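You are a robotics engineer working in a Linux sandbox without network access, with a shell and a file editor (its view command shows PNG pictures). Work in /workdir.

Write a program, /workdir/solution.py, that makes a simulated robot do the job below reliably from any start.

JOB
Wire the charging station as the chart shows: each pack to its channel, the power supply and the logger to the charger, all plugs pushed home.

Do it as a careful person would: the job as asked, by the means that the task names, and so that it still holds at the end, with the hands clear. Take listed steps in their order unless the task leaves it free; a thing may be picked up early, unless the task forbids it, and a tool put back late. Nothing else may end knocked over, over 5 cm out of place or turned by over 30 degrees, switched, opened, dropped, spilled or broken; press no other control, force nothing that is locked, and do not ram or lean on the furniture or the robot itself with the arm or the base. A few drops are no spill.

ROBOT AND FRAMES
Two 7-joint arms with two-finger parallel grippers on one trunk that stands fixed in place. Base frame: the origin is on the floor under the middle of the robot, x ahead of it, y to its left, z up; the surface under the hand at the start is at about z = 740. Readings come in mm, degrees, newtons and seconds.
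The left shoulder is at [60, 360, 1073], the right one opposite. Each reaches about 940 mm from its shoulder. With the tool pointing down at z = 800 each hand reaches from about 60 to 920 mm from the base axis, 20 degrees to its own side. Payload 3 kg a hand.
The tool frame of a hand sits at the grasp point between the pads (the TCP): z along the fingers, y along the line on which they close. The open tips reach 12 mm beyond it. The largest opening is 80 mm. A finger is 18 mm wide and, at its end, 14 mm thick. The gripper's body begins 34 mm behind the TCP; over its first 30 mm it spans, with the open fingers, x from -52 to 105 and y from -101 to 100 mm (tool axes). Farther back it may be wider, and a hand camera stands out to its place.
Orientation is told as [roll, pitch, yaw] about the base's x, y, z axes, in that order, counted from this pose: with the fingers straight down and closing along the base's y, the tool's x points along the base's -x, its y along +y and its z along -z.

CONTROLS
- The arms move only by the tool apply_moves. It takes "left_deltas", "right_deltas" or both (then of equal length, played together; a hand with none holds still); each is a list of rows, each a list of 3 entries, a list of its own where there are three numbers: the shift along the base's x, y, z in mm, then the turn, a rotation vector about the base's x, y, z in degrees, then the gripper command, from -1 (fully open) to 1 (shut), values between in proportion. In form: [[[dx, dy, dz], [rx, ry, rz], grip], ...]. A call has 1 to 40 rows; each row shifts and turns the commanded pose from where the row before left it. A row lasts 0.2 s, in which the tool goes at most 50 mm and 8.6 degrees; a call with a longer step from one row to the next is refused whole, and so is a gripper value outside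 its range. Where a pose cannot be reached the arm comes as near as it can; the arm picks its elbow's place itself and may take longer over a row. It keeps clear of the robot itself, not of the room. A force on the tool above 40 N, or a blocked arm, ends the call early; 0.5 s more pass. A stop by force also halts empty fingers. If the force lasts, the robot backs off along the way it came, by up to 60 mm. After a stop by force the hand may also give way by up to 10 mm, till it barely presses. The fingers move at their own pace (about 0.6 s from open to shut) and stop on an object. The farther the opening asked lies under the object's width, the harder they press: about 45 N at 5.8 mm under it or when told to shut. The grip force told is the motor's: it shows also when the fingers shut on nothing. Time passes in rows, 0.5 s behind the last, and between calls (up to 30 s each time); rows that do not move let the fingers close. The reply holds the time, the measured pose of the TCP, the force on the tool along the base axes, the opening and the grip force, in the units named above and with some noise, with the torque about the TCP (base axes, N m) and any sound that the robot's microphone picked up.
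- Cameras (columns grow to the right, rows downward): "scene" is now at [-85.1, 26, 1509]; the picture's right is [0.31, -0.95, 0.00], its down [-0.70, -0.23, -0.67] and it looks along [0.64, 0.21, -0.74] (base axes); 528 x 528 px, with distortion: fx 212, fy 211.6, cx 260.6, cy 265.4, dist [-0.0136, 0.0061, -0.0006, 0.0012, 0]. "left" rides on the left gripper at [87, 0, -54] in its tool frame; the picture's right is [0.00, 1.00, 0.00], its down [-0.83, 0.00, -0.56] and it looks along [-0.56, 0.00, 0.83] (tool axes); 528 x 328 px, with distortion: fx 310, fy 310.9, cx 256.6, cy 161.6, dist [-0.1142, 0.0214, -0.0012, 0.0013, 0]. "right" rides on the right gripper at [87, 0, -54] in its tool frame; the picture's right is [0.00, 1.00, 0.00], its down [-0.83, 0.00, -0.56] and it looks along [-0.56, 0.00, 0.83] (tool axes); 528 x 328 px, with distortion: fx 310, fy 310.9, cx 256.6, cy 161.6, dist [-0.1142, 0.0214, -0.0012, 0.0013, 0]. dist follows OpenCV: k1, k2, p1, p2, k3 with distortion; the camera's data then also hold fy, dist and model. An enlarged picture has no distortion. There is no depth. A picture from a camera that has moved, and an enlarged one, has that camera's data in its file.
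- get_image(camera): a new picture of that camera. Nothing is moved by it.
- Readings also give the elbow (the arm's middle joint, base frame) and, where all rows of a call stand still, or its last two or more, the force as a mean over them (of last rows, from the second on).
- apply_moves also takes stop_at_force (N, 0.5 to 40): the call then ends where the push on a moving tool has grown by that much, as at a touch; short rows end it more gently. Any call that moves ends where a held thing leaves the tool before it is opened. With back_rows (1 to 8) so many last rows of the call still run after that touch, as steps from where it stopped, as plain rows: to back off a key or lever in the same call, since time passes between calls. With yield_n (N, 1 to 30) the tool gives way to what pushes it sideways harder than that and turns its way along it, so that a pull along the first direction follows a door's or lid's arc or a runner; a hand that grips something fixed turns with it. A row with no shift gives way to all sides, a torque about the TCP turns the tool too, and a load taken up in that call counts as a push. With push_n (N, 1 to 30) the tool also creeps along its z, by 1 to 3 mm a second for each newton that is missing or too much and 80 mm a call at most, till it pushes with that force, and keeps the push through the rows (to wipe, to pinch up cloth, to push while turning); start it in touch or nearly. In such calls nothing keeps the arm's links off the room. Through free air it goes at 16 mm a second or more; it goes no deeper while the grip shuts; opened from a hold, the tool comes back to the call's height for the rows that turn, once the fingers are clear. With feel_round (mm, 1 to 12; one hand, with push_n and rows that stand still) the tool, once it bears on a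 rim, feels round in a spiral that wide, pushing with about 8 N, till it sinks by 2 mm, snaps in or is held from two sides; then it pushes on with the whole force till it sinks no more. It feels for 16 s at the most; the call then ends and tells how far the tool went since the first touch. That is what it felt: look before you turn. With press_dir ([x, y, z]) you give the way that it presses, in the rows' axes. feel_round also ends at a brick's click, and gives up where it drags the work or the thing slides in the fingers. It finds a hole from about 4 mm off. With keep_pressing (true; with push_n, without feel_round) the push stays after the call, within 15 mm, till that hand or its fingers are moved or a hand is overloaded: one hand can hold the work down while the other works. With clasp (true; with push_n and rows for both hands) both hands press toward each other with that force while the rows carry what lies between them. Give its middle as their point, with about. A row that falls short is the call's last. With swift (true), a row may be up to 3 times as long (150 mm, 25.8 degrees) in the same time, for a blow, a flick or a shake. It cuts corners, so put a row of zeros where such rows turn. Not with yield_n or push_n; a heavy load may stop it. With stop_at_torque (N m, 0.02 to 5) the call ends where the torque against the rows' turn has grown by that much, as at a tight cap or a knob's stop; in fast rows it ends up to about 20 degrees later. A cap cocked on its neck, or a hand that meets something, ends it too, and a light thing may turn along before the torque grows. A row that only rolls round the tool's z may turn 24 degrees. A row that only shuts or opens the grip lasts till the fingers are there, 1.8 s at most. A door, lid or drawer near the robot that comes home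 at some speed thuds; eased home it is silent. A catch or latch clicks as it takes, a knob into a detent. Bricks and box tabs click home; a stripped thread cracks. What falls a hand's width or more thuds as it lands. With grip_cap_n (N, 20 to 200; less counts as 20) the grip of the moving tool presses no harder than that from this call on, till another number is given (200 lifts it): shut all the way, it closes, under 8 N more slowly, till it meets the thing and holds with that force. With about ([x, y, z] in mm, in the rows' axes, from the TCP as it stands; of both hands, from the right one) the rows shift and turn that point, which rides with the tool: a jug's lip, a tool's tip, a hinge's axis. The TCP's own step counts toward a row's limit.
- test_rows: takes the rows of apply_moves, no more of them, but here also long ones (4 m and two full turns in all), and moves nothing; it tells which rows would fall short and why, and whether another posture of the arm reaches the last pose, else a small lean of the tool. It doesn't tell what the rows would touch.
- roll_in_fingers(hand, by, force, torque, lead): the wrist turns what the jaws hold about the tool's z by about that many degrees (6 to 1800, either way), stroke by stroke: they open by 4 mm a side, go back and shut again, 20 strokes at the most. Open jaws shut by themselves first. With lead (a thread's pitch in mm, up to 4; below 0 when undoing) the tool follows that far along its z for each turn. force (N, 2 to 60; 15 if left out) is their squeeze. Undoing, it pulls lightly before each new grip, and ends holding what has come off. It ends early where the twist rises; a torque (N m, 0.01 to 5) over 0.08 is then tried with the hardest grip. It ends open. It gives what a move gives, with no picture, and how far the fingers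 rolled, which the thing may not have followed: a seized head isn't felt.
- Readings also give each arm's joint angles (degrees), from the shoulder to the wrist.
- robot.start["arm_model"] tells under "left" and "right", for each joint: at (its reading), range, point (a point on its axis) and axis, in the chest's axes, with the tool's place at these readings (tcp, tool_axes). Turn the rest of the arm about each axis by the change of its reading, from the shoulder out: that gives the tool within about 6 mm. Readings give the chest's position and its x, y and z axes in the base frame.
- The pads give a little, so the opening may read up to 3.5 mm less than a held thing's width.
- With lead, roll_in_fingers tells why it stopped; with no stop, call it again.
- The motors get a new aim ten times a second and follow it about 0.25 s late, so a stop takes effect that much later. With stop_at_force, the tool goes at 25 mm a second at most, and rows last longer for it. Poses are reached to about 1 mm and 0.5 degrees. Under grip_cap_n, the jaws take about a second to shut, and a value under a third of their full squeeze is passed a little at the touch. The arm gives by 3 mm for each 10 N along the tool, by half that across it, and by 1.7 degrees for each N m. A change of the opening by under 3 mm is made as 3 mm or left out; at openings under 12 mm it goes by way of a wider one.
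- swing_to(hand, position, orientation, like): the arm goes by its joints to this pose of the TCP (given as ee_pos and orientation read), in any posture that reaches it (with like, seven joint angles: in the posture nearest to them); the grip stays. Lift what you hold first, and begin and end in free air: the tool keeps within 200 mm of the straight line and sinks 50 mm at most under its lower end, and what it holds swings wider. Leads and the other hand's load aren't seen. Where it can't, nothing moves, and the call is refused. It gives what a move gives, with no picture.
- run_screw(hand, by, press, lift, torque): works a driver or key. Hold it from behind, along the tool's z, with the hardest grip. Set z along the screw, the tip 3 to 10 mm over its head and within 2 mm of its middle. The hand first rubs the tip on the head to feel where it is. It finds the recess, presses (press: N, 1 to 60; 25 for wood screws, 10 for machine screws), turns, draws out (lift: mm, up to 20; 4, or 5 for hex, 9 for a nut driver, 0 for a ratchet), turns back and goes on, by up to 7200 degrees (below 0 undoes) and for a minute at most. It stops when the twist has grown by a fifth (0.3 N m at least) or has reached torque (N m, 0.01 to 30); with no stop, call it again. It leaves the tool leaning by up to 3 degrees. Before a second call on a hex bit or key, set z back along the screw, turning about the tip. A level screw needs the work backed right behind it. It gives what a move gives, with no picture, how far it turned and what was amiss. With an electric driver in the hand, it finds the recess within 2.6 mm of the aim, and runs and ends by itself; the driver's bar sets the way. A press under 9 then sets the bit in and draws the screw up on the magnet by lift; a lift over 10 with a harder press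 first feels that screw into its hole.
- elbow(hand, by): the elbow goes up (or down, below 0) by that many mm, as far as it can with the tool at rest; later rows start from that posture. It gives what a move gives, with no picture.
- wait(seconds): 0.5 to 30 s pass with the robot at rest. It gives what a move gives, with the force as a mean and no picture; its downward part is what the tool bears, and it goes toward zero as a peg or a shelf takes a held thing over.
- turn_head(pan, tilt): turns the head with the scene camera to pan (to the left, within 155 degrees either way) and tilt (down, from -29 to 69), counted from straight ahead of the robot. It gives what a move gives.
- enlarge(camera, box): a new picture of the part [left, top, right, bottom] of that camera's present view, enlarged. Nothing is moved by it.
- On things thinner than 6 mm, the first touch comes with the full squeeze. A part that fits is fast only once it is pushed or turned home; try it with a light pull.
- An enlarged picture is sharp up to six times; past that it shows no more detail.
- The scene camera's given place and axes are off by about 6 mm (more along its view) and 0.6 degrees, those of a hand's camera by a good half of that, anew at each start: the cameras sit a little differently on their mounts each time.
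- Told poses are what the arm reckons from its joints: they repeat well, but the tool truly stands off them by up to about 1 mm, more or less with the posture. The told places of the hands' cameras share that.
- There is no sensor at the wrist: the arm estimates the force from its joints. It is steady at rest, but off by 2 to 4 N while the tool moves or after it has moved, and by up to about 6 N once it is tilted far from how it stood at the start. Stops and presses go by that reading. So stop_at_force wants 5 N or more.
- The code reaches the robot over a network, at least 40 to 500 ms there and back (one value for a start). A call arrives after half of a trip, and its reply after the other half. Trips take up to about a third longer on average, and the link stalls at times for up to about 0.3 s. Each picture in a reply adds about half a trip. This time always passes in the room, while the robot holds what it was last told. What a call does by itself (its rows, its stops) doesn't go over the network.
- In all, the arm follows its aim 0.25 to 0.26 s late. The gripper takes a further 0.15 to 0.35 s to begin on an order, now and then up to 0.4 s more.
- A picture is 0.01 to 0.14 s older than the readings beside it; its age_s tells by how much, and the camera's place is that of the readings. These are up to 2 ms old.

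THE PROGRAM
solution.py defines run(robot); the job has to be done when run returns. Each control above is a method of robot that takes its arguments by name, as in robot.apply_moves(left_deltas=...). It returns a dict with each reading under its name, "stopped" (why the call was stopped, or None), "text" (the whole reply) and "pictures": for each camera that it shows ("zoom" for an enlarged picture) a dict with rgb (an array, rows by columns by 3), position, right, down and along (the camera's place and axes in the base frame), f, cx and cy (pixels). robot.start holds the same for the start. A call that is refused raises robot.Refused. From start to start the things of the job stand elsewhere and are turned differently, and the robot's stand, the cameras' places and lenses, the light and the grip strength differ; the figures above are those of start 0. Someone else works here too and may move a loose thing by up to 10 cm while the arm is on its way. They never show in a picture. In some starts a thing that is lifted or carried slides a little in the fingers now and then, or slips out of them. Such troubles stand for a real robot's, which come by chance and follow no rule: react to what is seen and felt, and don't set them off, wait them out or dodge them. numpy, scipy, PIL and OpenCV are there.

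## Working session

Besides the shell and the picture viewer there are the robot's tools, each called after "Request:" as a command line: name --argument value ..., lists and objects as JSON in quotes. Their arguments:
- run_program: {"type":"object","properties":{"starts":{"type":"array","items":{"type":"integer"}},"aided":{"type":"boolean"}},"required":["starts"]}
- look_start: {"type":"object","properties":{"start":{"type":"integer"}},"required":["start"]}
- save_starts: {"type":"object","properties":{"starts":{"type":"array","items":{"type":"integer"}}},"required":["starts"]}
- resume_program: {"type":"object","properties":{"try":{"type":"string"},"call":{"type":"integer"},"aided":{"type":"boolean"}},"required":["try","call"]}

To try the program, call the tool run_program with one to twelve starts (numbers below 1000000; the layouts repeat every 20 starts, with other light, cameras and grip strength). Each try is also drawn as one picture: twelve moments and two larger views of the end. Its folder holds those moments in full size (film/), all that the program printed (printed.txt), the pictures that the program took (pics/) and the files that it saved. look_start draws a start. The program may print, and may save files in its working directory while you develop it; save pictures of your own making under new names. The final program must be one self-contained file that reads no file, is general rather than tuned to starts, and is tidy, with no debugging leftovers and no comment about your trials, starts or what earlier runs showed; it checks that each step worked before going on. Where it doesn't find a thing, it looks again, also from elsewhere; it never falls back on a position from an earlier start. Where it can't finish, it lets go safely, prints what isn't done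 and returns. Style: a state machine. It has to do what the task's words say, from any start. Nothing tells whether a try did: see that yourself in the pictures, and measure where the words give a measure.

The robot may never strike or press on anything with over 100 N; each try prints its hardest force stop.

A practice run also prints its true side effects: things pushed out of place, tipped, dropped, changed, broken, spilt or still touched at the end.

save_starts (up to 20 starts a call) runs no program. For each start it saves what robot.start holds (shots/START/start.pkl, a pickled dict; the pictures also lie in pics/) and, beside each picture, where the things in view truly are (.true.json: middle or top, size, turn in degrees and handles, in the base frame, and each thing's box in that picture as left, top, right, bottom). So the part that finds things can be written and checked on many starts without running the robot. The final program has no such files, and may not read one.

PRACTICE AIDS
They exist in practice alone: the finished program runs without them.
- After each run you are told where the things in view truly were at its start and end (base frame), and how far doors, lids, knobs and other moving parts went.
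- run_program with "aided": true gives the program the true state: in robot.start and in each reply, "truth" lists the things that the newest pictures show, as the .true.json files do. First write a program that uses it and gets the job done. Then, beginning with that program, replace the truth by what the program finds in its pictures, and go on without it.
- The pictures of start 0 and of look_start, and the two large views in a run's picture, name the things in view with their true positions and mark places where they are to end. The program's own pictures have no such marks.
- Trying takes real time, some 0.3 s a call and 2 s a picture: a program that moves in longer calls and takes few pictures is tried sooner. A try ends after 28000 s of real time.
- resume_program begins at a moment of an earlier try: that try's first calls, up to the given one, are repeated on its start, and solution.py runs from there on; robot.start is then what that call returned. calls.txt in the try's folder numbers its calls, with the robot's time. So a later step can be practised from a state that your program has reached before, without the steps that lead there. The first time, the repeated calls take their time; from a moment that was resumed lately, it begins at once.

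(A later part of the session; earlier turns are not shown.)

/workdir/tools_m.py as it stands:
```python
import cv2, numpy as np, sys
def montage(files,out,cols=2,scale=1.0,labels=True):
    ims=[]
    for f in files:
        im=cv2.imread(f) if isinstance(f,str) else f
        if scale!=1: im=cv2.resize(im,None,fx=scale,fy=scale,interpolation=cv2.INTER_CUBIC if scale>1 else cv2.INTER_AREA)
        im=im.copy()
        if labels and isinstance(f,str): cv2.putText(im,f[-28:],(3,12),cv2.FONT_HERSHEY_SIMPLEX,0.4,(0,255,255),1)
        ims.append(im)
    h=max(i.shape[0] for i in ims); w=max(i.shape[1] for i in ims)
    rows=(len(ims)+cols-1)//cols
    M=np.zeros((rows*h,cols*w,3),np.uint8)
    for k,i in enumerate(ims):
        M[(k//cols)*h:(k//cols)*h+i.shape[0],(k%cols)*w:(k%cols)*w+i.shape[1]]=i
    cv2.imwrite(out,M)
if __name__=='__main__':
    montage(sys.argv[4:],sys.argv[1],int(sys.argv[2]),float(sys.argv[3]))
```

View /workdir/tmp/a.png

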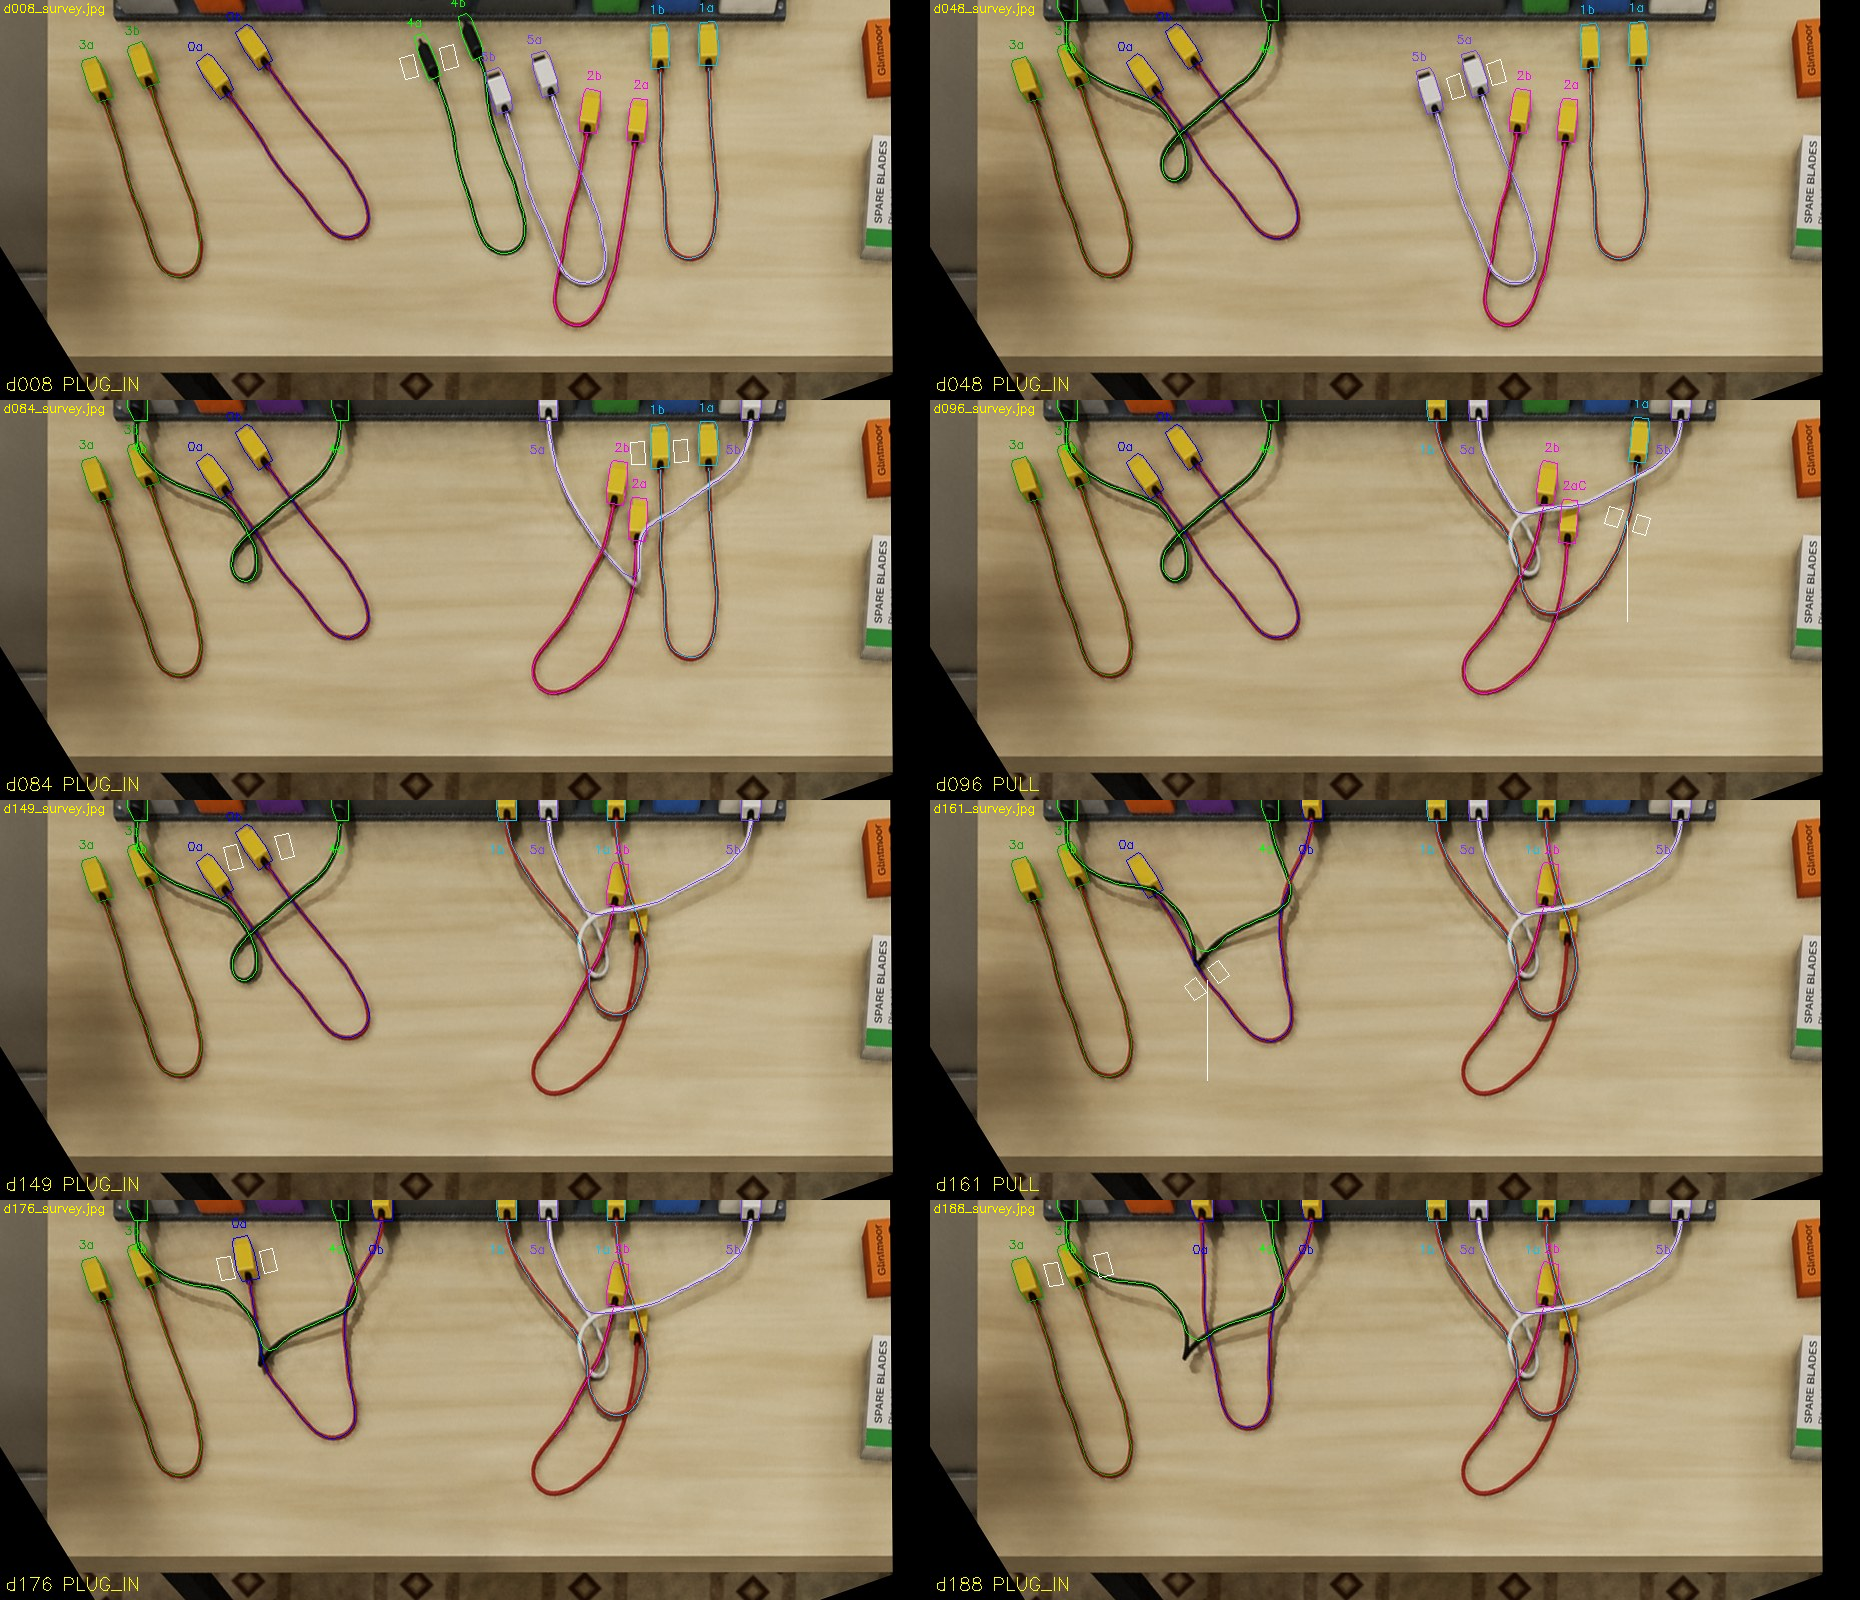

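```bash
cd /workdir/runs/009_start20; python3 ../../tools_m.py /workdir/tmp/a.png 2 0.8 d208_survey.jpg d216_survey.jpg d224_survey.jpg d256_survey.jpg d279_survey.jpg d291_survey.jpg; awk '/CHOOSE @c188/,/CHOOSE @c232/' printed.txt | cut -c1-220
```

```text
CHOOSE @c188
    0a:S2 0b:S4 1a:S9 1b:S7 2a:UNSEEN! 2b:(-67,-168,-10)! 3a:(-62,351,19) 3b:(-47,306,19) 4a:S3 4b:S0 5a:S8 5b:S11
    -> 3b yellow PLUG_IN goal 1 left cost 4.1 [-53.6 300.7  14.9] yaw 11 tilt 15 open 37 
APPROACH @c188
   c189 t366.3 l n10 [-52.6 300.5  75.7] y11 p-14.6 w 37.0 F [-0.3, 0.0, 0.2]   
    near yellow [-47.6 305. ] 17 shift [-0.8 -0.8] -2 q 0.85
TAKE @c190
   c191 t370.1 l n15 [-54.7 300.   14.7] y11 p-15.1 w 37.0 F [-0.6, -0.6, 0.6] {'stop_at_force': 8}  
   c192 t371.6 l n2 [-54.7 300.1  14.8] y11 p-15.1 w 16.1 F [-0.7, -0.6, 0.7]   
GAUGE @c192
   c193 t373.8 l n8 [-54.9 225.5  62.8] y0 p-15.0 w 16.0 F [-0.3, -0.3, -1.0]   ['heard: pop']
    gauge yellow exp [  5.5   0.  -10.5] 15.0 got [  4.4  -0.1 -10.5] 15.2 q 47.3 err [ 0.2  0.3 -0.2] pitch 0.2 90
INSERT @c194
   c195 t375.7 l n5 [-29.5 224.5  40.4] y-0 p-15.5 w 16.0 F [-1.0, -0.8, -0.9]   
   c196 t378.7 l n21 [-24.6 227.   42. ] y1 p-14.2 w 16.0 F [-5.9, 3.3, 3.4] {'stop_at_force': 24} stopped in row 12 (left hand): the force on the tool changed by as much as was asked; the  ["stopped in row 12 (left hand
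   c197 t393.6 l n10 [-22.4 226.4  43.2] y0 p-10.5 w 16.0 F [-2.8, -0.4, 0.7] {'push_n': 28, 'feel_round': 4} stopped in row 10 (left hand): it sank and bears again, or is held from two sides; the com ['the left tool wen
   c198 t395.3 l n6 [-39.2 226.7  42.8] y0 p-10.0 w 16.0 F [-0.5, -0.2, -1.4]   
GAUGE @c198
   c199 t396.9 l n5 [-54.9 224.4  61.5] y-0 p-15.4 w 16.0 F [-0.5, 0.9, -0.8]   
    gauge yellow exp [  4.4  -0.1 -10.5] 15.2 got [  4.3   0.  -10.1] 16.1 q 44.8 err [ 0.1  0.4 -0.1] pitch 0.7 90
INSERT @c200
   c201 t399.0 l n5 [-29.5 225.1  40.8] y0 p-16.2 w 16.0 F [-0.9, -0.7, 1.1]   
   c202 t401.6 l n21 [-24.6 224.8  42.9] y-0 p-16.5 w 16.0 F [-5.6, -1.9, 4.0] {'stop_at_force': 24} stopped in row 10 (left hand): the force on the tool changed by as much as was asked; the  ["stopped in row 10 (left ha
   c203 t413.0 l n10 [-20.9 225.7  41.8] y-0 p-14.5 w 16.0 F [-0.3, -0.3, -1.1] {'push_n': 28, 'feel_round': 4} stopped in row 10 (left hand): the force on the tool passed its limit at 40 N (the reading ['the left tool w
   c204 t417.1 l n18 [-16.2 225.5  42. ] y-1 p-13.5 w 16.0 F [-5.4, -1.4, 1.1] {'stop_at_force': 34} stopped in row 18 (left hand): the force on the tool changed by as much as was asked; the  ['heard: snap', 'stops so fa
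RELEASE @c204
   c205 t418.9 l n2 [-16.1 226.9  44.4] y-1 p-13.6 w 25.8 F [-2.3, 1.7, 4.0]   ['stops so far: 1, the hardest at 40 N']
   c206 t421.9 l n12 [-289.2  394.2  287.3] y0 p-0.0 w 26.0 F [1.4, -0.6, -0.1]   ['stops so far: 1, the hardest at 40 N']
SURVEY @c206
CHOOSE @c208
    0a:S2? 0b:S4? 1a:S9? 1b:S7? 2a:UNSEEN! 2b:(-67,-168,-10)! 3a:(-61,351,24) 3b:S1? 4a:S3?! 4b:S0?! 5a:S8? 5b:S11?
    -> 0a yellow PRESS goal 2 left cost 0.0 [-18. 165.  41.] yaw 0 tilt 15 open 26 
APPROACH @c208
   c209 t427.3 l n12 [-17.9 164.5  75.8] y-0 p-14.7 w 26.0 F [0.2, -0.9, -0.4]   ['stops so far: 1, the hardest at 40 N']
PRESS @c209
   c210 t429.5 l n8 [-20.  165.8  40.7] y0 p-15.1 w 26.0 F [-0.5, 0.3, -0.6] {'stop_at_force': 8}  ['stops so far: 1, the hardest at 40 N']
   c211 t430.9 l n2 [-20.1 165.8  40.7] y0 p-15.1 w 16.1 F [-1.6, 0.6, -0.8]   ['stops so far: 1, the hardest at 40 N']
   c212 t433.1 l n17 [-19.9 165.7  40.9] y0 p-14.5 w 16.1 F [-4.8, 0.0, -0.3] {'stop_at_force': 26} stopped in row 8 (left hand): the force on the tool changed by as much as was asked; the c ['stops so far: 1, the hardes
RELEASE @c212
   c213 t434.9 l n2 [-19.9 165.7  41. ] y0 p-14.5 w 26.2 F [-0.9, 0.6, -0.8]   ['stops so far: 1, the hardest at 40 N']
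   c214 t437.9 l n12 [-289.4  395.2  290.1] y-0 p-0.7 w 26.2 F [0.5, -1.1, 0.3]   ['stops so far: 1, the hardest at 40 N']
SURVEY @c214
CHOOSE @c216
    0a:S2 0b:S4? 1a:S9? 1b:S7? 2a:UNSEEN! 2b:(-67,-168,-10)! 3a:(-61,351,24) 3b:S1? 4a:S3?! 4b:S0?! 5a:S8? 5b:S11?
    -> 0b yellow PRESS goal 4 left cost 0.0 [-18.  60.  41.] yaw 0 tilt 15 open 26 
APPROACH @c216
   c217 t443.5 l n13 [-17.9  60.4  75.2] y0 p-14.8 w 26.2 F [0.1, 0.0, 0.0]   ['stops so far: 1, the hardest at 40 N']
PRESS @c217
   c218 t445.7 l n8 [-20.1  59.7  41.4] y0 p-14.9 w 26.2 F [-0.4, 0.4, -0.9] {'stop_at_force': 8}  ['stops so far: 1, the hardest at 40 N']
   c219 t447.1 l n2 [-20.4  60.1  41.3] y0 p-15.1 w 16.0 F [1.2, 0.5, 0.3]   ['stops so far: 1, the hardest at 40 N']
   c220 t449.3 l n17 [-20.2  60.1  41.5] y-0 p-14.7 w 16.0 F [0.0, 1.4, 0.4] {'stop_at_force': 26} stopped in row 8 (left hand): the force on the tool changed by as much as was asked; the c ['stops so far: 1, the hardest
RELEASE @c220
   c221 t450.7 l n2 [-20.3  60.2  40.9] y-0 p-15.3 w 26.0 F [-0.3, 0.0, 0.0]   ['stops so far: 1, the hardest at 40 N']
   c222 t454.1 l n14 [-289.   394.3  290.5] y-0 p0.2 w 26.0 F [1.1, 0.2, 0.4]   ['stops so far: 1, the hardest at 40 N']
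SURVEY @c222
CHOOSE @c224
    0a:S2 0b:S4 1a:S9? 1b:S7? 2a:UNSEEN! 2b:(-67,-168,-10)! 3a:(-62,352,25) 3b:S1? 4a:S3?! 4b:S0?! 5a:S8? 5b:S11?
    -> 1a yellow PRESS goal 9 left cost 0.0 [ -18. -165.   41.] yaw 0 tilt 15 open 26 
APPROACH @c224
   c225 t460.8 l n17 [ -17.7 -164.9   76.2] y-0 p-14.8 w 26.0 F [-0.3, -0.6, 0.6]   ['stops so far: 1, the hardest at 40 N']
PRESS @c225
   c226 t463.9 l n9 [ -20.9 -165.2   39.5] y-0 p-14.8 w 26.0 F [0.9, -0.4, -1.1] {'stop_at_force': 8}  ['stops so far: 1, the hardest at 40 N']
   c227 t465.3 l n2 [ -21. -165.   41.] y-0 p-15.3 w 16.1 F [-1.1, -0.2, -0.4]   ['stops so far: 1, the hardest at 40 N']
   c228 t467.6 l n17 [ -20.8 -165.    41.1] y-0 p-14.9 w 16.1 F [-2.9, 0.3, -0.5] {'stop_at_force': 26} stopped in row 9 (left hand): the force on the tool changed by as much as was asked; the c ['stops so far: 1, the ha
RELEASE @c228
   c229 t469.2 l n2 [ -20.8 -165.    41.1] y-0 p-14.9 w 26.2 F [-0.1, -0.4, -1.4]   ['stops so far: 1, the hardest at 40 N']
   c230 t473.6 l n18 [-289.4  395.2  288.9] y0 p-0.2 w 26.2 F [0.5, -0.2, 0.5]   ['stops so far: 1, the hardest at 40 N']
SURVEY @c230
CHOOSE @c232
```

View /workdir/tmp/a.png

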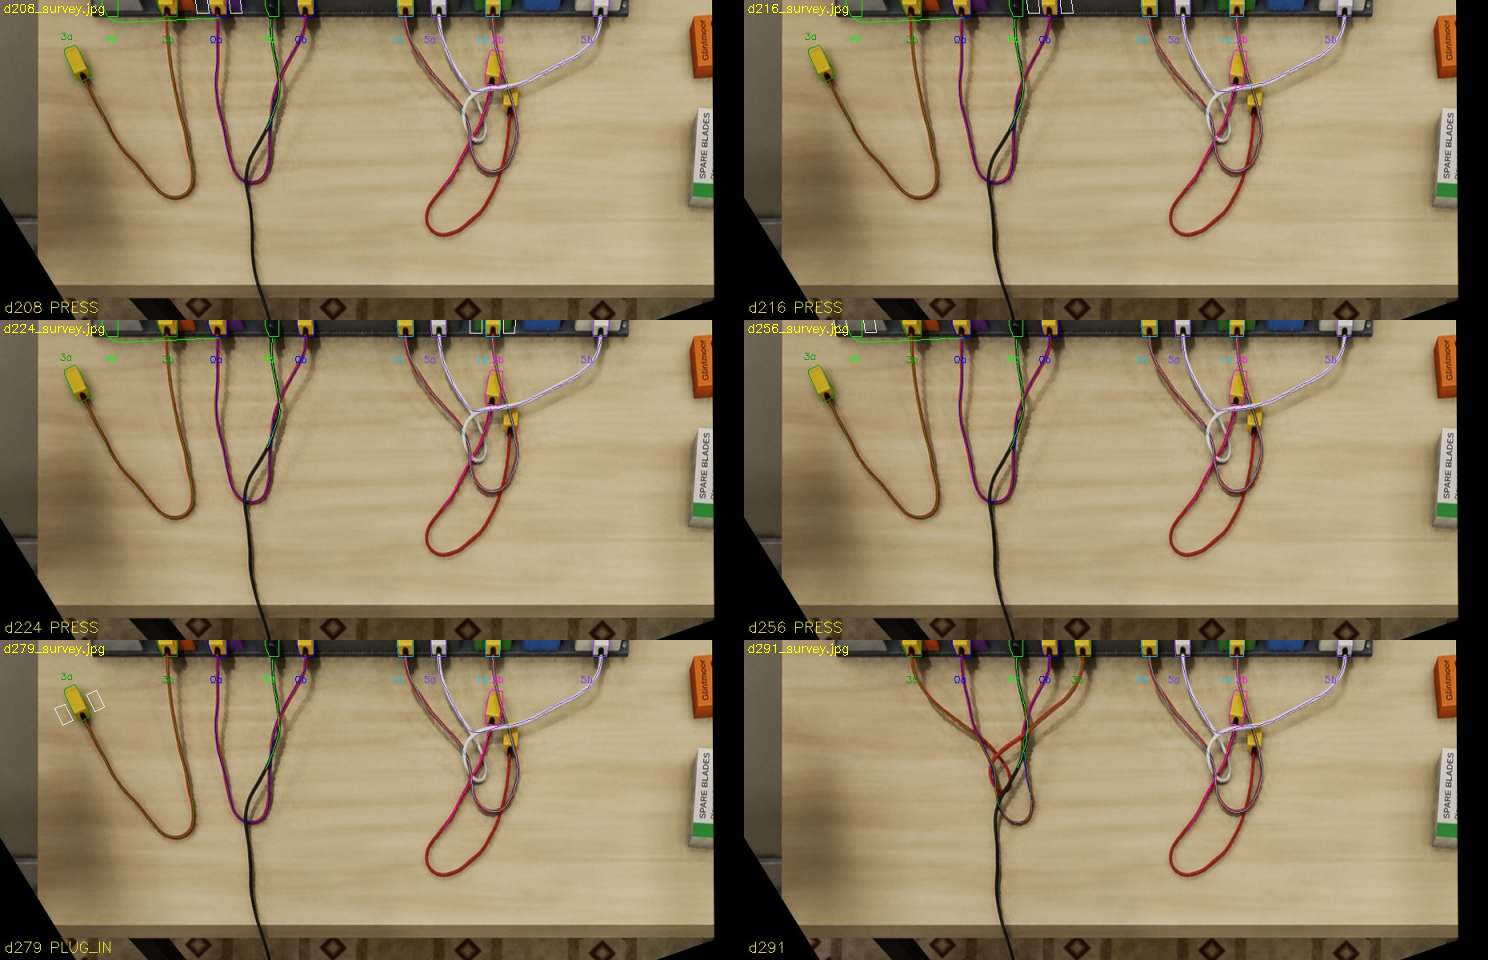

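```bash
cd /workdir/runs; awk '/CHOOSE @c161/,/CHOOSE @c176/' 009_start20/printed.txt | cut -c1-200 | tail -22; cd 009_start22; ls d*_survey.jpg | tr '\n' ' '; grep -E '^    ->|^[A-Z_]+: ' printed.txt | cut -c1-110 | head -40
```

```text
   c162 t314.5 l n10 [-158.3  173.5   75.9] y37 p0.1 w 15.0 F [0.7, 0.0, 0.4]   
    near yellow [-58.6 234.2] 32 shift [-1.  -0.5] -1 q 0.61
APPROACH: the yellow plug is not where it was
RECOVER @c163
   c164 t317.3 l n10 [-290.5  395.7  291. ] y0 p-0.1 w 15.0 F [-0.2, -0.9, 0.0]   
SURVEY @c164
CHOOSE @c166
    0a:(-58,235,33) 0b:S4 1a:S9 1b:S7 2a:UNSEEN! 2b:(-67,-168,-10)! 3a:(-62,351,19) 3b:(-47,306,19) 4a:S3 4b:S0 5a:S8 5b:S11
    -> 0a yellow SHIFT goal 2 left cost 13.9 [-51.8 238.5  13.7] yaw 18 tilt 5 open 28 [-73.  160.   13.7]
APPROACH @c166
   c167 t323.4 l n10 [-51.2 238.5  75.4] y18 p-4.8 w 28.0 F [0.5, -0.3, -0.7]   
    near yellow [-58.4 234.7] 33 shift [-0.8  0. ] 0 q 0.86
TAKE @c168
   c169 t327.2 l n15 [-52.4 238.6  13.9] y18 p-5.2 w 28.0 F [0.0, -1.1, 0.5] {'stop_at_force': 8}  
   c170 t328.6 l n2 [-52.4 238.7  13.9] y18 p-5.2 w 16.2 F [0.2, -1.1, 0.6]   
LAY_DOWN @c170
   c171 t330.7 l n8 [-73.6 160.4  62. ] y0 p-4.9 w 16.2 F [1.4, 0.5, -0.5]   
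   c172 t333.5 l n11 [-72.1 160.   15. ] y-0 p-5.0 w 16.2 F [1.9, -0.6, 1.1] {'stop_at_force': 8}  
   c173 t334.9 l n2 [-72.1 160.   15. ] y-0 p-5.0 w 28.2 F [1.7, -0.6, 1.3]   
SURVEY @c173
   c174 t337.8 l n12 [-290.5  395.1  290.2] y-0 p-0.0 w 28.2 F [-0.1, -0.2, 0.2]   
CHOOSE @c176
d008_survey.jpg d034_survey.jpg d047_survey.jpg d075_survey.jpg d087_survey.jpg d099_survey.jpg d111_survey.jpg d123_survey.jpg d135_survey.jpg d147_survey.jpg d159_survey.jpg d171_survey.jpg d181_survey.jpg d199_survey.jpg d209_survey.jpg d214_survey.jpg d219_survey.jpg d224_survey.jpg d234_survey.jpg d244_survey.jpg d261_survey.jpg d271_survey.jpg d276_survey.jpg d281_survey.jpg d286_survey.jpg d291_survey.jpg d301_survey.jpg d306_survey.jpg d311_survey.jpg d316_survey.jpg d321_survey.jpg d326_survey.jpg d331_survey.jpg d336_survey.jpg     -> 2a yellow PLUG_IN goal 10 right cost 0.0 [ -77.2 -258.3   14.9] yaw -3 tilt 15 open 29 
    -> 2b yellow PLUG_IN goal 6 right cost 0.0 [ -79.2 -306.    14.9] yaw -3 tilt 15 open 29 
    -> 5a white PLUG_IN goal 8 left cost 0.0 [-61.9 -95.7  14.9] yaw 10 tilt 15 open 29 
    -> 5b white PLUG_IN goal 11 right cost 0.4 [ -48.3 -141.5   14.9] yaw 9 tilt 15 open 23 
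    -> 4a black PLUG_IN goal 3 left cost 0.0 [-133.7   66.6   14.9] yaw 22 tilt 15 open 24 
    -> 1b yellow PLUG_IN goal 2 left cost 0.0 [-75.9 178.7  14.9] yaw 16 tilt 15 open 29 
    -> 1a yellow PLUG_IN goal 4 left cost 4.8 [-64.5 131.2  15.2] yaw 26 tilt 15 open 26 
    -> 3a yellow PLUG_IN goal 9 right cost 2.9 [-125.2 -171.    19. ] yaw -6 tilt 15 open 29 
    -> 3a yellow PLUG_IN goal 9 right cost 5.0 [ -83.4 -169.6   14.9] yaw 5 tilt 15 open 29 
    -> 0b yellow PLUG_IN goal 1 left cost 0.0 [-104.1  222.8   14.9] yaw 0 tilt 15 open 29 
    -> 0a yellow PLUG_IN goal 5 left cost 0.0 [-103.1  270.8   14.9] yaw 0 tilt 15 open 29 
    -> 3a yellow SHIFT goal 9 left cost 7.2 [ -76.4 -170.7   13.7] yaw 6 tilt 5 open 27 [ -85.  -170.    13.7]
    -> 3a yellow PLUG_IN goal 9 right cost 10.0 [ -87.2 -171.2   14.9] yaw 4 tilt 15 open 29 
    -> 3a yellow PULL goal 9 right cost 7.7 [-104.5 -173.    12.4] yaw 17 tilt 0 open 15 [-141.4 -147.2   12.4
    -> 4a black PULL goal 3 left cost 14.5 [-227.2   73.9   12.4] yaw 10 tilt 0 open 15 [-264.1   99.8   12.4]
APPROACH: the black plug is not where it was
    -> 4a black PULL goal 3 left cost 17.2 [-228.    73.9   12.4] yaw 10 tilt 0 open 15 [-264.8   99.8   12.4]
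APPROACH: the black plug is not where it was
    -> 3a yellow PULL goal 9 right cost 17.7 [-192.  -188.2   12.4] yaw 19 tilt 0 open 15 [-228.9 -162.4   12.
APPROACH: the yellow plug is not where it was
    -> 3a yellow SHIFT goal 9 left cost 17.7 [-102.6 -142.9   19. ] yaw 51 tilt 15 open 32 [-101. -160.   19.]
    -> 3a yellow SHIFT goal 9 left cost 17.2 [ -90.4 -162.7   13.7] yaw 16 tilt 5 open 27 [ -95.  -160.    13.
    -> 3a yellow PLUG_IN goal 9 right cost 17.5 [ -94.5 -163.    14.9] yaw 12 tilt 15 open 29 
    -> 3a yellow PULL goal 9 right cost 15.8 [-102.7 -172.7   12.4] yaw 22 tilt 0 open 15 [-139.5 -146.9   12.
    -> 4a black PULL goal 3 left cost 19.7 [-227.8   74.4   12.4] yaw 10 tilt 0 open 15 [-264.6  100.2   12.4]
APPROACH: the black plug is not where it was
    -> 4a black PULL goal 3 left cost 22.2 [-228.1   74.1   12.4] yaw 11 tilt 0 open 15 [-265.    99.9   12.4]
APPROACH: the black plug is not where it was
    -> 4a black PULL goal 3 left cost 24.6 [-223.    74.8   12.4] yaw 9 tilt 0 open 15 [-259.8  100.6   12.4]
APPROACH: the black plug is not where it was
    -> 3a yellow PULL goal 9 right cost 25.9 [-183.2 -201.3   12.4] yaw 37 tilt 0 open 15 [-220.  -175.5   12.
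APPROACH: the yellow plug is not where it was
    -> 3a yellow SHIFT goal 9 left cost 26.2 [-107.6 -134.2   18.9] yaw 48 tilt 15 open 27 [-105.  -160.    18
    -> 4a black PULL goal 3 left cost 27.3 [-227.    74.1   12.4] yaw 10 tilt 0 open 15 [-263.9   99.9   12.4]
APPROACH: the black plug is not where it was
    -> 4a black PULL goal 3 left cost 29.7 [-222.9   74.8   12.4] yaw 8 tilt 0 open 15 [-259.7  100.6   12.4]
APPROACH: the black plug is not where it was
    -> 4a black PULL goal 3 left cost 32.2 [-228.9   74.    12.4] yaw 6 tilt 0 open 15 [-265.8   99.8   12.4]
APPROACH: the black plug is not where it was
    -> 4a black PULL goal 3 left cost 34.4 [-228.9   74.    12.4] yaw 6 tilt 0 open 15 [-265.8   99.8   12.4]
```

```bash
cd /workdir/runs/009_start22; python3 ../../tools_m.py /workdir/tmp/a.png 3 0.66 $(ls d*_survey.jpg | head -15)
```

```text
(no output)
```

View /workdir/tmp/a.png

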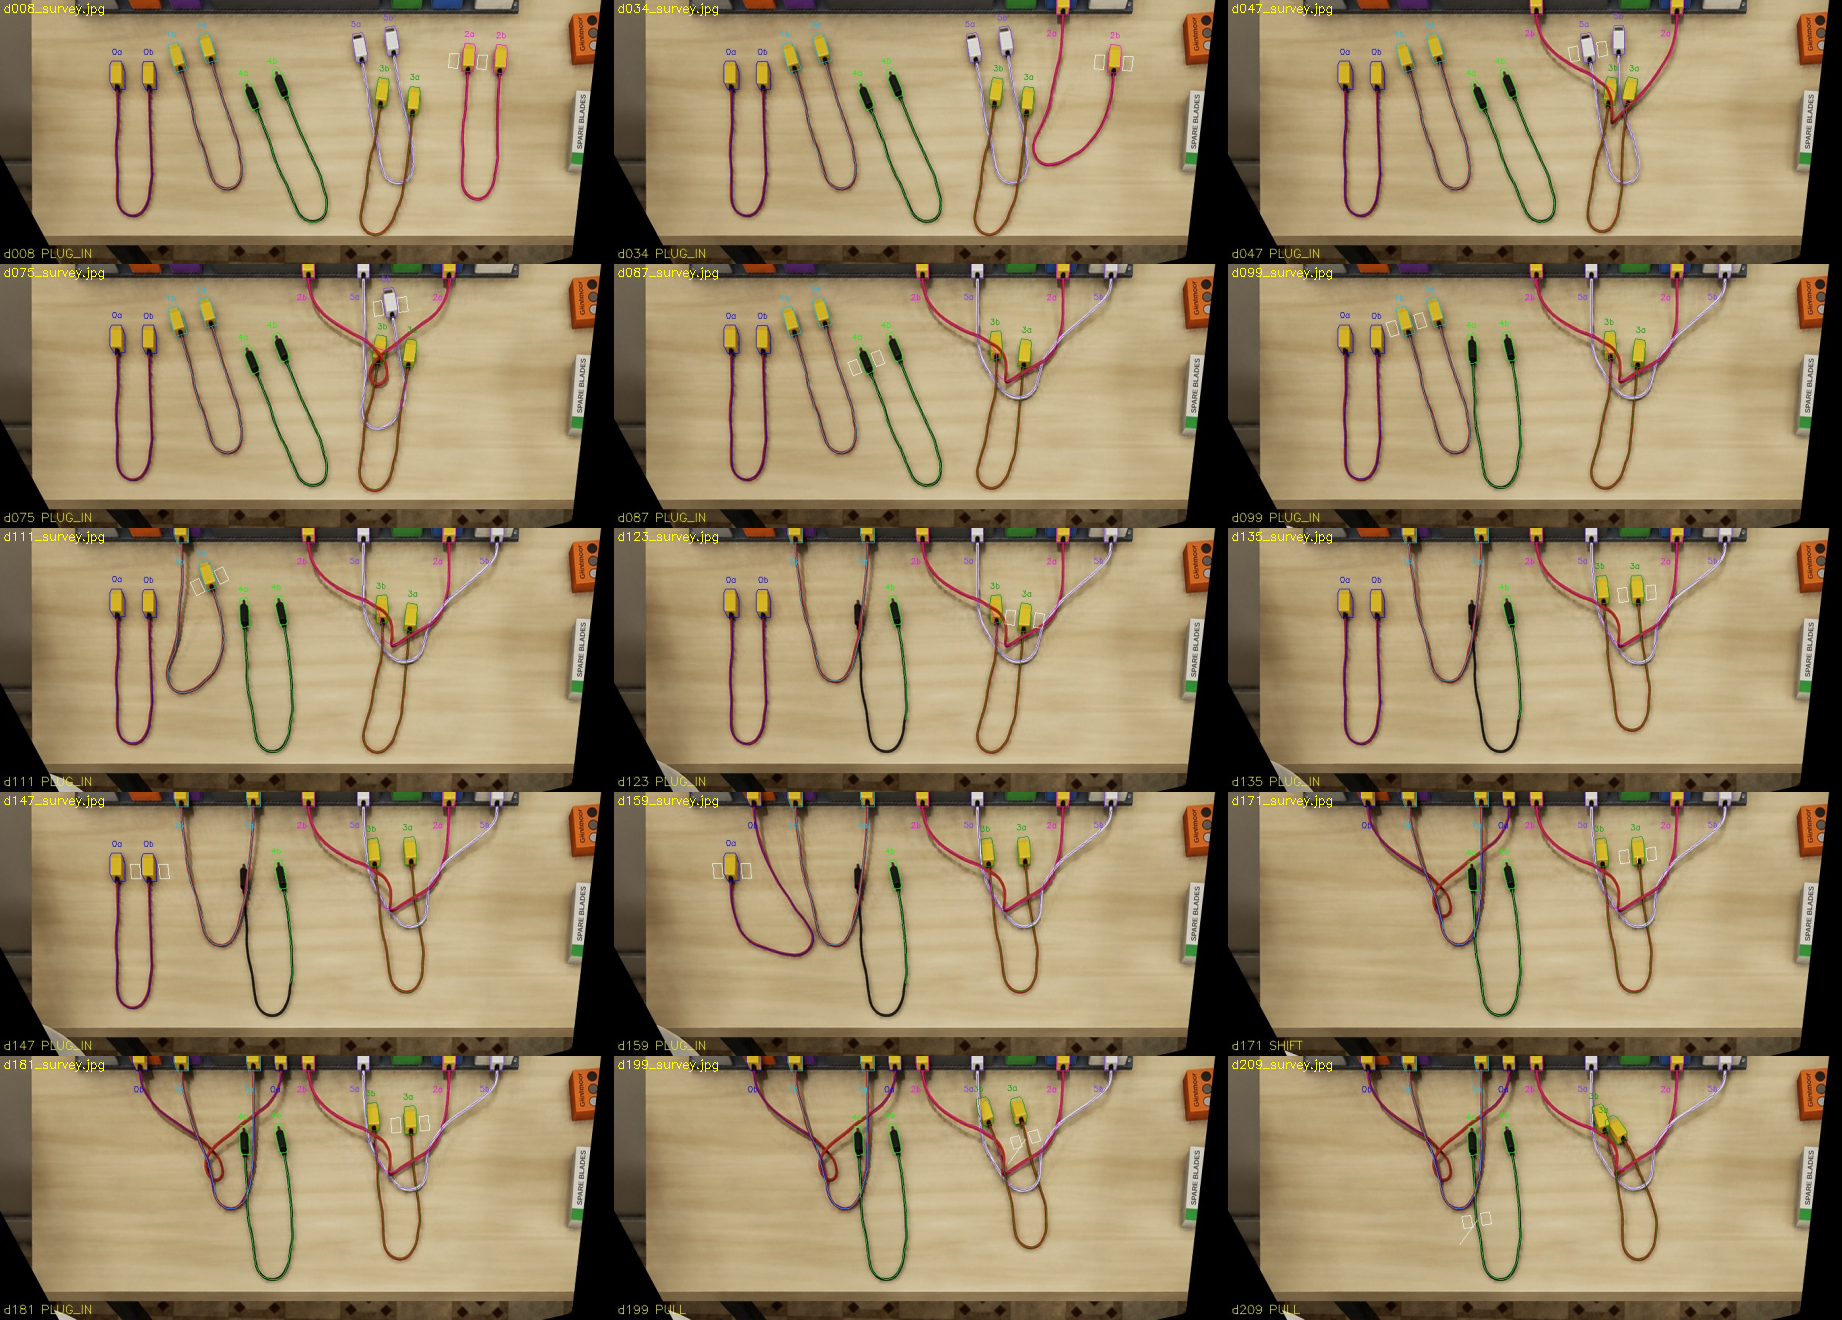

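```bash
cd /workdir/runs/009_start22; (awk '/CHOOSE @c87/,/CHOOSE @c99/' printed.txt; awk '/CHOOSE @c123/,/CHOOSE @c147/' printed.txt;  awk '/CHOOSE @c181/,/CHOOSE @c199/' printed.txt) | grep -v '0a:' | cut -c1-170; cd ..; grep -h 'gauge' 009_start*/printed.txt | cut -c11-140
```

```text
CHOOSE @c87
    -> 4a black PLUG_IN goal 3 left cost 0.0 [-133.7   66.6   14.9] yaw 22 tilt 15 open 24 
APPROACH @c87
   c88 t145.9 l n12 [-134.4   66.6   75.5] y22 p-14.9 w 23.0 F [-1.4, 0.3, -0.6]   
    near black [-127.3   69.5] 22 shift [-1.  0.] 0 q 0.83
TAKE @c89
   c90 t149.6 l n15 [-134.1   66.9   15.7] y22 p-14.9 w 23.0 F [-0.7, -1.3, 0.4] {'stop_at_force': 8}  
   c91 t151.0 l n2 [-134.1   66.9   15.6] y22 p-14.9 w 10.9 F [-0.7, -1.4, 0.3]   
GAUGE @c91
   c92 t153.2 l n8 [-140.7   99.9   61.8] y-0 p-0.1 w 10.9 F [-1.6, -2.0, -1.2]   
    gauge black exp [  5.2   0.  -11.5] 15.0 got [  5.3   0.1 -12.8] -2.9 q 26.4 err [ 1.5  0.1 -1.3] pitch -3.0 93
LAY_DOWN @c93
   c94 t155.3 l n5 [-114.9   80.2   61.6] y-0 p2.6 w 10.9 F [-2.2, 0.3, -1.3]   
   c95 t157.8 l n10 [-114.4   80.1   20.9] y-0 p3.1 w 10.9 F [-1.4, 0.3, -0.4] {'stop_at_force': 8}  
   c96 t159.0 l n2 [-114.4   80.1   20.9] y-0 p3.1 w 22.9 F [-1.4, 0.3, -0.4]   
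SURVEY @c96
   c97 t162.3 l n13 [-239.7  445.4  289. ] y-0 p-0.0 w 22.9 F [-0.8, -0.9, -0.6]   
CHOOSE @c99
CHOOSE @c123
    -> 3a yellow PLUG_IN goal 9 right cost 2.9 [-125.2 -171.    19. ] yaw -6 tilt 15 open 29 
APPROACH @c123
   c124 t216.4 r n13 [-125.7 -170.6   76.1] y-6 p-15.0 w 29.0 F [-0.6, 0.2, 0.0]   
    near yellow [-117.  -172.1] -6 shift [ 0.2 -0.2] 0 q 0.83
TAKE @c125
   c126 t219.9 r n14 [-124.9 -171.5   19.7] y-6 p-15.0 w 29.0 F [1.4, -1.9, 1.5] {'stop_at_force': 8}  
   c127 t221.4 r n2 [-125.  -171.6   19.6] y-6 p-15.0 w 15.9 F [1.0, -1.6, 1.1]   
GAUGE @c127
   c128 t223.6 r n8 [ -55.2 -164.8   61.7] y0 p-15.0 w 15.9 F [-0.2, 0.2, -1.7]   
    gauge yellow exp [  4.2   0.  -15.3] 15.0 got [  3.9   0.1 -10.5] -2.9 q 32.3 err [-0.9  0.3  3.7] pitch -17.9 91
LAY_DOWN @c129
   c130 t225.8 r n6 [ -83.1 -170.8   62.1] y0 p2.9 w 15.9 F [0.2, -0.2, -0.5]   
   c131 t228.3 r n10 [ -83.2 -169.1   23. ] y0 p2.8 w 15.9 F [-0.5, -1.0, 0.0] {'stop_at_force': 8} stopped in row 10 (right hand): the force on the tool changed by as mu
   c132 t229.5 r n2 [ -83.2 -169.1   22.9] y0 p2.9 w 28.1 F [-0.6, -0.9, -0.2]   
SURVEY @c132
   c133 t232.9 r n14 [-260.5 -544.8  289.9] y0 p0.2 w 28.1 F [0.3, -0.4, 0.0]   
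CHOOSE @c135
    -> 3a yellow PLUG_IN goal 9 right cost 5.0 [ -83.4 -169.6   14.9] yaw 5 tilt 15 open 29 
APPROACH @c135
   c136 t238.0 r n13 [ -83.5 -170.1   75.9] y5 p-15.1 w 28.1 F [0.8, -0.9, -0.5]   
    near yellow [ -75.7 -168.6] 5 shift [-0.2  0.2] 0 q 0.80
TAKE @c137
   c138 t241.8 r n15 [ -83.1 -169.2   15.4] y5 p-15.2 w 28.1 F [1.4, -0.6, 0.0] {'stop_at_force': 8}  
   c139 t243.0 r n2 [ -83.1 -169.2   15.4] y5 p-15.2 w 15.9 F [1.5, -0.7, 0.0]   
GAUGE @c139
   c140 t244.8 r n6 [ -54.6 -165.6   62.4] y0 p-14.7 w 15.9 F [0.4, -0.4, 0.0]   
    gauge yellow exp [  5.3   0.  -11.2] 15.0 got [ 1.5  0.3 -7. ] -5.8 q 38.2 err [-2.6  0.7  2.1] pitch -20.4 88
LAY_DOWN @c141
   c142 t247.0 r n6 [ -81. -170.   62.] y-0 p5.5 w 15.9 F [-0.2, -0.2, -0.5]   
   c143 t249.7 r n11 [ -80.7 -170.1   19.4] y-0 p5.6 w 15.9 F [-1.5, -1.8, 0.8] {'stop_at_force': 8} stopped in row 11 (right hand): the force on the tool changed by as m
   c144 t250.9 r n2 [ -80.8 -170.1   19.4] y-0 p5.6 w 28.1 F [-1.8, -1.9, 0.2]   
SURVEY @c144
   c145 t254.2 r n14 [-261.1 -545.1  289.6] y0 p-0.0 w 28.1 F [0.2, -0.7, -0.8]   
CHOOSE @c147
CHOOSE @c181
    -> 3a yellow PLUG_IN goal 9 right cost 10.0 [ -87.2 -171.2   14.9] yaw 4 tilt 15 open 29 
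APPROACH @c181
   c182 t330.2 r n13 [ -87.8 -171.4   75. ] y4 p-15.0 w 28.1 F [0.1, -1.0, -1.2]   
    near yellow [ -78.9 -170.4] 3 shift [0.2 0.2] -1 q 0.76
TAKE @c183
   c184 t333.9 r n15 [ -86.5 -170.9   15.6] y4 p-15.1 w 28.1 F [0.0, -0.3, 1.2] {'stop_at_force': 8}  
   c185 t335.1 r n2 [ -86.5 -170.9   15.6] y4 p-15.1 w 16.1 F [0.0, -0.4, 1.2]   
GAUGE @c185
   c186 t336.9 r n6 [ -55.2 -165.5   62. ] y0 p-15.2 w 16.1 F [-1.7, -0.9, -1.5]   
    gauge yellow exp [  5.2   0.  -11.4] 15.0 got [ 3.3 -0.1 -6.5] 9.2 q 40.0 err [-0.5  0.4  3.7] pitch -6.0 83
INSERT @c187
   c188 t338.9 r n5 [ -26.1 -164.3   37.3] y-0 p-9.8 w 16.1 F [-0.5, -0.3, -1.3]   
   c189 t342.0 r n21 [ -21.2 -164.6   36.9] y0 p-9.5 w 16.1 F [0.3, -1.0, -1.1] {'stop_at_force': 24} stopped in row 13 (right hand): the force on the tool changed by as 
   c190 t359.1 r n10 [ -21.2 -161.9   39.7] y0 p-9.6 w 16.1 F [-7.1, 1.8, -1.3] {'push_n': 28, 'feel_round': 4}  ['the right tool went since the first touch: [0.1, 3.0, 2
   c191 t360.9 r n6 [ -36.9 -163.5   39.7] y0 p-9.6 w 16.1 F [1.0, -0.1, 0.5]   
GAUGE @c191
   c192 t362.4 r n5 [ -54.4 -164.5   62.6] y-0 p-9.5 w 16.1 F [1.1, -0.5, -1.0]   
    gauge yellow exp [ 3.3 -0.1 -6.5] 9.2 got [ 2.4 -0.1 -3.4] -1.4 q 43.6 err [-1.7  0.4  5.7] pitch -10.9 77
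LAY_DOWN @c193
   c194 t364.4 r n5 [ -82.9 -159.7   63. ] y0 p1.6 w 16.1 F [-0.5, -1.9, -1.7]   
   c195 t367.1 r n11 [ -81.1 -160.7   18.9] y0 p1.1 w 16.1 F [-0.3, -1.3, 1.4] {'stop_at_force': 8} stopped in row 11 (right hand): the force on the tool changed by as mu
   c196 t368.5 r n2 [ -81.1 -160.7   18.9] y0 p1.1 w 28.1 F [-0.5, -1.0, 0.6]   
SURVEY @c196
   c197 t371.8 r n14 [-260.4 -544.1  289. ] y0 p0.2 w 28.1 F [-0.1, -0.3, 0.5]   
CHOOSE @c199
black exp [  5.4   0.  -10.9] 15.0 got [  6.2  -0.1 -10.1] 13.9 q 25.8 err [0.6 0.7 0.2] pitch 14.1 75
black exp [  6.7   0.  -13.3] 21.0 got [  8.1  -0.4 -13.1] 19.0 q 21.3 err [-0.   0.4  0. ] pitch 18.7 71
white exp [  5.3   0.  -11.2] 15.0 got [  2.4  -0.4 -10.6] 12.0 q 45.6
white exp [  6.9   0.  -12.7] 21.0 got [  5.9   0.2 -11.8] 20.0 q 49.4 err [ 0.4  0.4 -0. ] pitch 19.9 71
yellow exp [  5.4   0.  -10.6] 15.0 got [ 3.9 -0.3 -9.8] 14.6 q 50.7 err [-0.2  0.2  0.5] pitch -0.4 91
yellow exp [  4.2   0.  -15.1] 15.0 got [ 7.4 -0.2 -7.9] 15.0 q 27.2 err [ 3.6 -0.5  6.7] pitch 0.1 89
yellow exp [  6.6   0.  -13.4] 21.0 got [ 10.3   0.3 -15.2] 19.8 q 53.0 err [ 2.9  1.  -1.1] pitch -1.2 90
yellow exp [  5.3   0.  -11.2] 15.0 got [  4.   0. -11.] 13.6 q 46.1 err [-0.1  0.6 -0.6] pitch -1.3 89
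yellow exp [  5.5   0.  -10.5] 15.0 got [  4.4  -0.1 -10.5] 15.2 q 47.3 err [ 0.2  0.3 -0.2] pitch 0.2 90
yellow exp [  4.4  -0.1 -10.5] 15.2 got [  4.3   0.  -10.1] 16.1 q 44.8 err [ 0.1  0.4 -0.1] pitch 0.7 90
yellow exp [  5.5   0.  -10.4] 15.0 got [ 4.8  0.  -9.8] 15.2 q 52.2 err [ 0.2  0.1 -0.2] pitch 0.1 90
yellow exp [  5.3   0.  -11.3] 15.0 got [  5.   -0.1 -11.5] 16.0 q 51.5 err [ 0.5  0.5 -0.5] pitch 0.8 90
yellow exp [  5.4   0.  -10.7] 15.0 got [  4.    0.  -10.1] 15.0 q 52.9 err [-0.7  0.1  0.6] pitch -0.3 90
white exp [  5.2   0.  -11.5] 15.0 got [  6.6   0.  -12.4] 14.0 q 40.8 err [ 2.6  0.3 -1.8] pitch 14.1 76
white exp [  5.5   0.  -10.5] 15.0 got [  4.7   0.  -10.1] 15.6 q 49.4 err [ 1.   0.2 -0.1] pitch 15.9 75
black exp [  5.2   0.  -11.5] 15.0 got [  5.3   0.1 -12.8] -2.9 q 26.4 err [ 1.5  0.1 -1.3] pitch -3.0 93
yellow exp [  5.4   0.  -10.7] 15.0 got [  6.5   0.  -11. ] 15.4 q 51.2 err [1.2 0.3 0. ] pitch 0.5 90
yellow exp [  8.2  -0.  -12. ] 15.0 got [ 11.7  -0.  -12.9] 13.4 q 55.4 err [ 4.7  0.2 -1.5] pitch -1.4 89
yellow exp [  4.2   0.  -15.3] 15.0 got [  3.9   0.1 -10.5] -2.9 q 32.3 err [-0.9  0.3  3.7] pitch -17.9 91
yellow exp [  5.3   0.  -11.2] 15.0 got [ 1.5  0.3 -7. ] -5.8 q 38.2 err [-2.6  0.7  2.1] pitch -20.4 88
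yellow exp [  5.4   0.  -10.6] 15.0 got [  4.3  -0.3 -10.7] 15.0 q 51.8 err [ 0.5 -0.1 -0.4] pitch 0.1 90
yellow exp [  5.2   0.  -11.4] 15.0 got [  5.8  -0.1 -10.4] 14.4 q 51.7 err [-0.1 -0.4  0.2] pitch -0.6 90
yellow exp [  5.2   0.  -11.4] 15.0 got [ 3.3 -0.1 -6.5] 9.2 q 40.0 err [-0.5  0.4  3.7] pitch -6.0 83
yellow exp [ 3.3 -0.1 -6.5] 9.2 got [ 2.4 -0.1 -3.4] -1.4 q 43.6 err [-1.7  0.4  5.7] pitch -10.9 77
yellow exp [  5.4   0.  -10.6] 15.0 got [ 3.1  0.  -5.7] 17.6 q 40.8 err [-0.8  0.3  2.7] pitch 2.3 79
white exp [  5.4   0.  -10.7] 15.0 got [ 4.4 -0.2 -9.9] 15.2 q 53.1
white exp [  5.4   0.  -10.7] 15.0 got [  8.1   0.  -10.4] 14.2 q 50.2
white exp [  2.4   0.  -16.1] 21.0 got [  1.8  -0.2 -14.8] 21.6 q 47.9
yellow exp [  5.3   0.  -11. ] 15.0 got [  4.8   0.2 -10.5] 14.0 q 53.0 err [-0.3 -0.3 -0. ] pitch -1.0 91
yellow exp [  5.5   0.  -10.4] 15.0 got [ 5.   0.1 -9.9] 17.2 q 47.3 err [ 0.3 -0.5 -0.7] pitch 1.9 89
yellow exp [  5.4   0.  -10.7] 15.0 got [ 4.3 -0.1 -9.4] 3.0 q 48.2 err [ 0.  -0.7  1. ] pitch -11.8 100
yellow exp [  5.4   0.  -10.9] 15.0 got [  5.8   0.  -10.4] 15.8 q 49.9 err [-0.2 -0.3  0.3] pitch 0.8 89
yellow exp [  5.4   0.  -10.9] 15.0 got [  4.5  -0.2 -10.2] 15.4 q 52.5 err [-0.8  0.1 -0.3] pitch 0.2 90
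yellow exp [  5.4  -0.  -10.9] 15.0 got [  4.8   0.4 -11.3] 17.6 q 40.4 err [ 0.5 -0.5 -1.2] pitch 3.0 89
yellow exp [  6.2  -0.  -14.6] 21.0 got [  6.1  -0.2 -14.3] 19.6 q 53.2 err [ 0.1 -0.3 -0.8] pitch -1.2 91
black exp [  5.5   0.  -10.5] 15.0 got [  7.2  -0.2 -10.1] 16.6 q 20.4 err [-1.7 -0.4  0.8] pitch 16.4 74
black exp [  5.3   0.  -11. ] 15.0 got [  5.3   0.3 -10.5] 14.5 q 23.8 err [ 0.1  0.2 -0. ] pitch 14.6 75
yellow exp [  4.3   0.  -15. ] 15.0 got [  4.    0.3 -10.4] -10.8 q 41.8 err [-1.8 -0.1  2.7] pitch -25.9 91
yellow exp [  5.3   0.  -11. ] 15.0 got [ 4.1 -0.2 -8.3] 8.0 q 43.7 err [-0.2 -1.   0.8] pitch -6.9 90
yellow exp [ 4.1 -0.2 -8.3] 8.0 got [ 3.8  0.3 -7.9] 5.1 q 38.4 err [-0.1 -1.2  1.3] pitch -2.7 84
yellow exp [  5.2   0.  -11.5] 15.0 got [  3.7   0.2 -10.3] 16.0 q 49.1 err [-1.3  0.  -0. ] pitch 0.9 90
```

```bash
cd /workdir/runs/009_start22; python3 ../../tools_m.py /workdir/tmp/a.png 5 0.6 $(ls d*_gauge.jpg | head -15); python3 -c "
import cv2;print(cv2.imread('/workdir/tmp/a.png').shape)"
```

```text
(591, 1585, 3)
```

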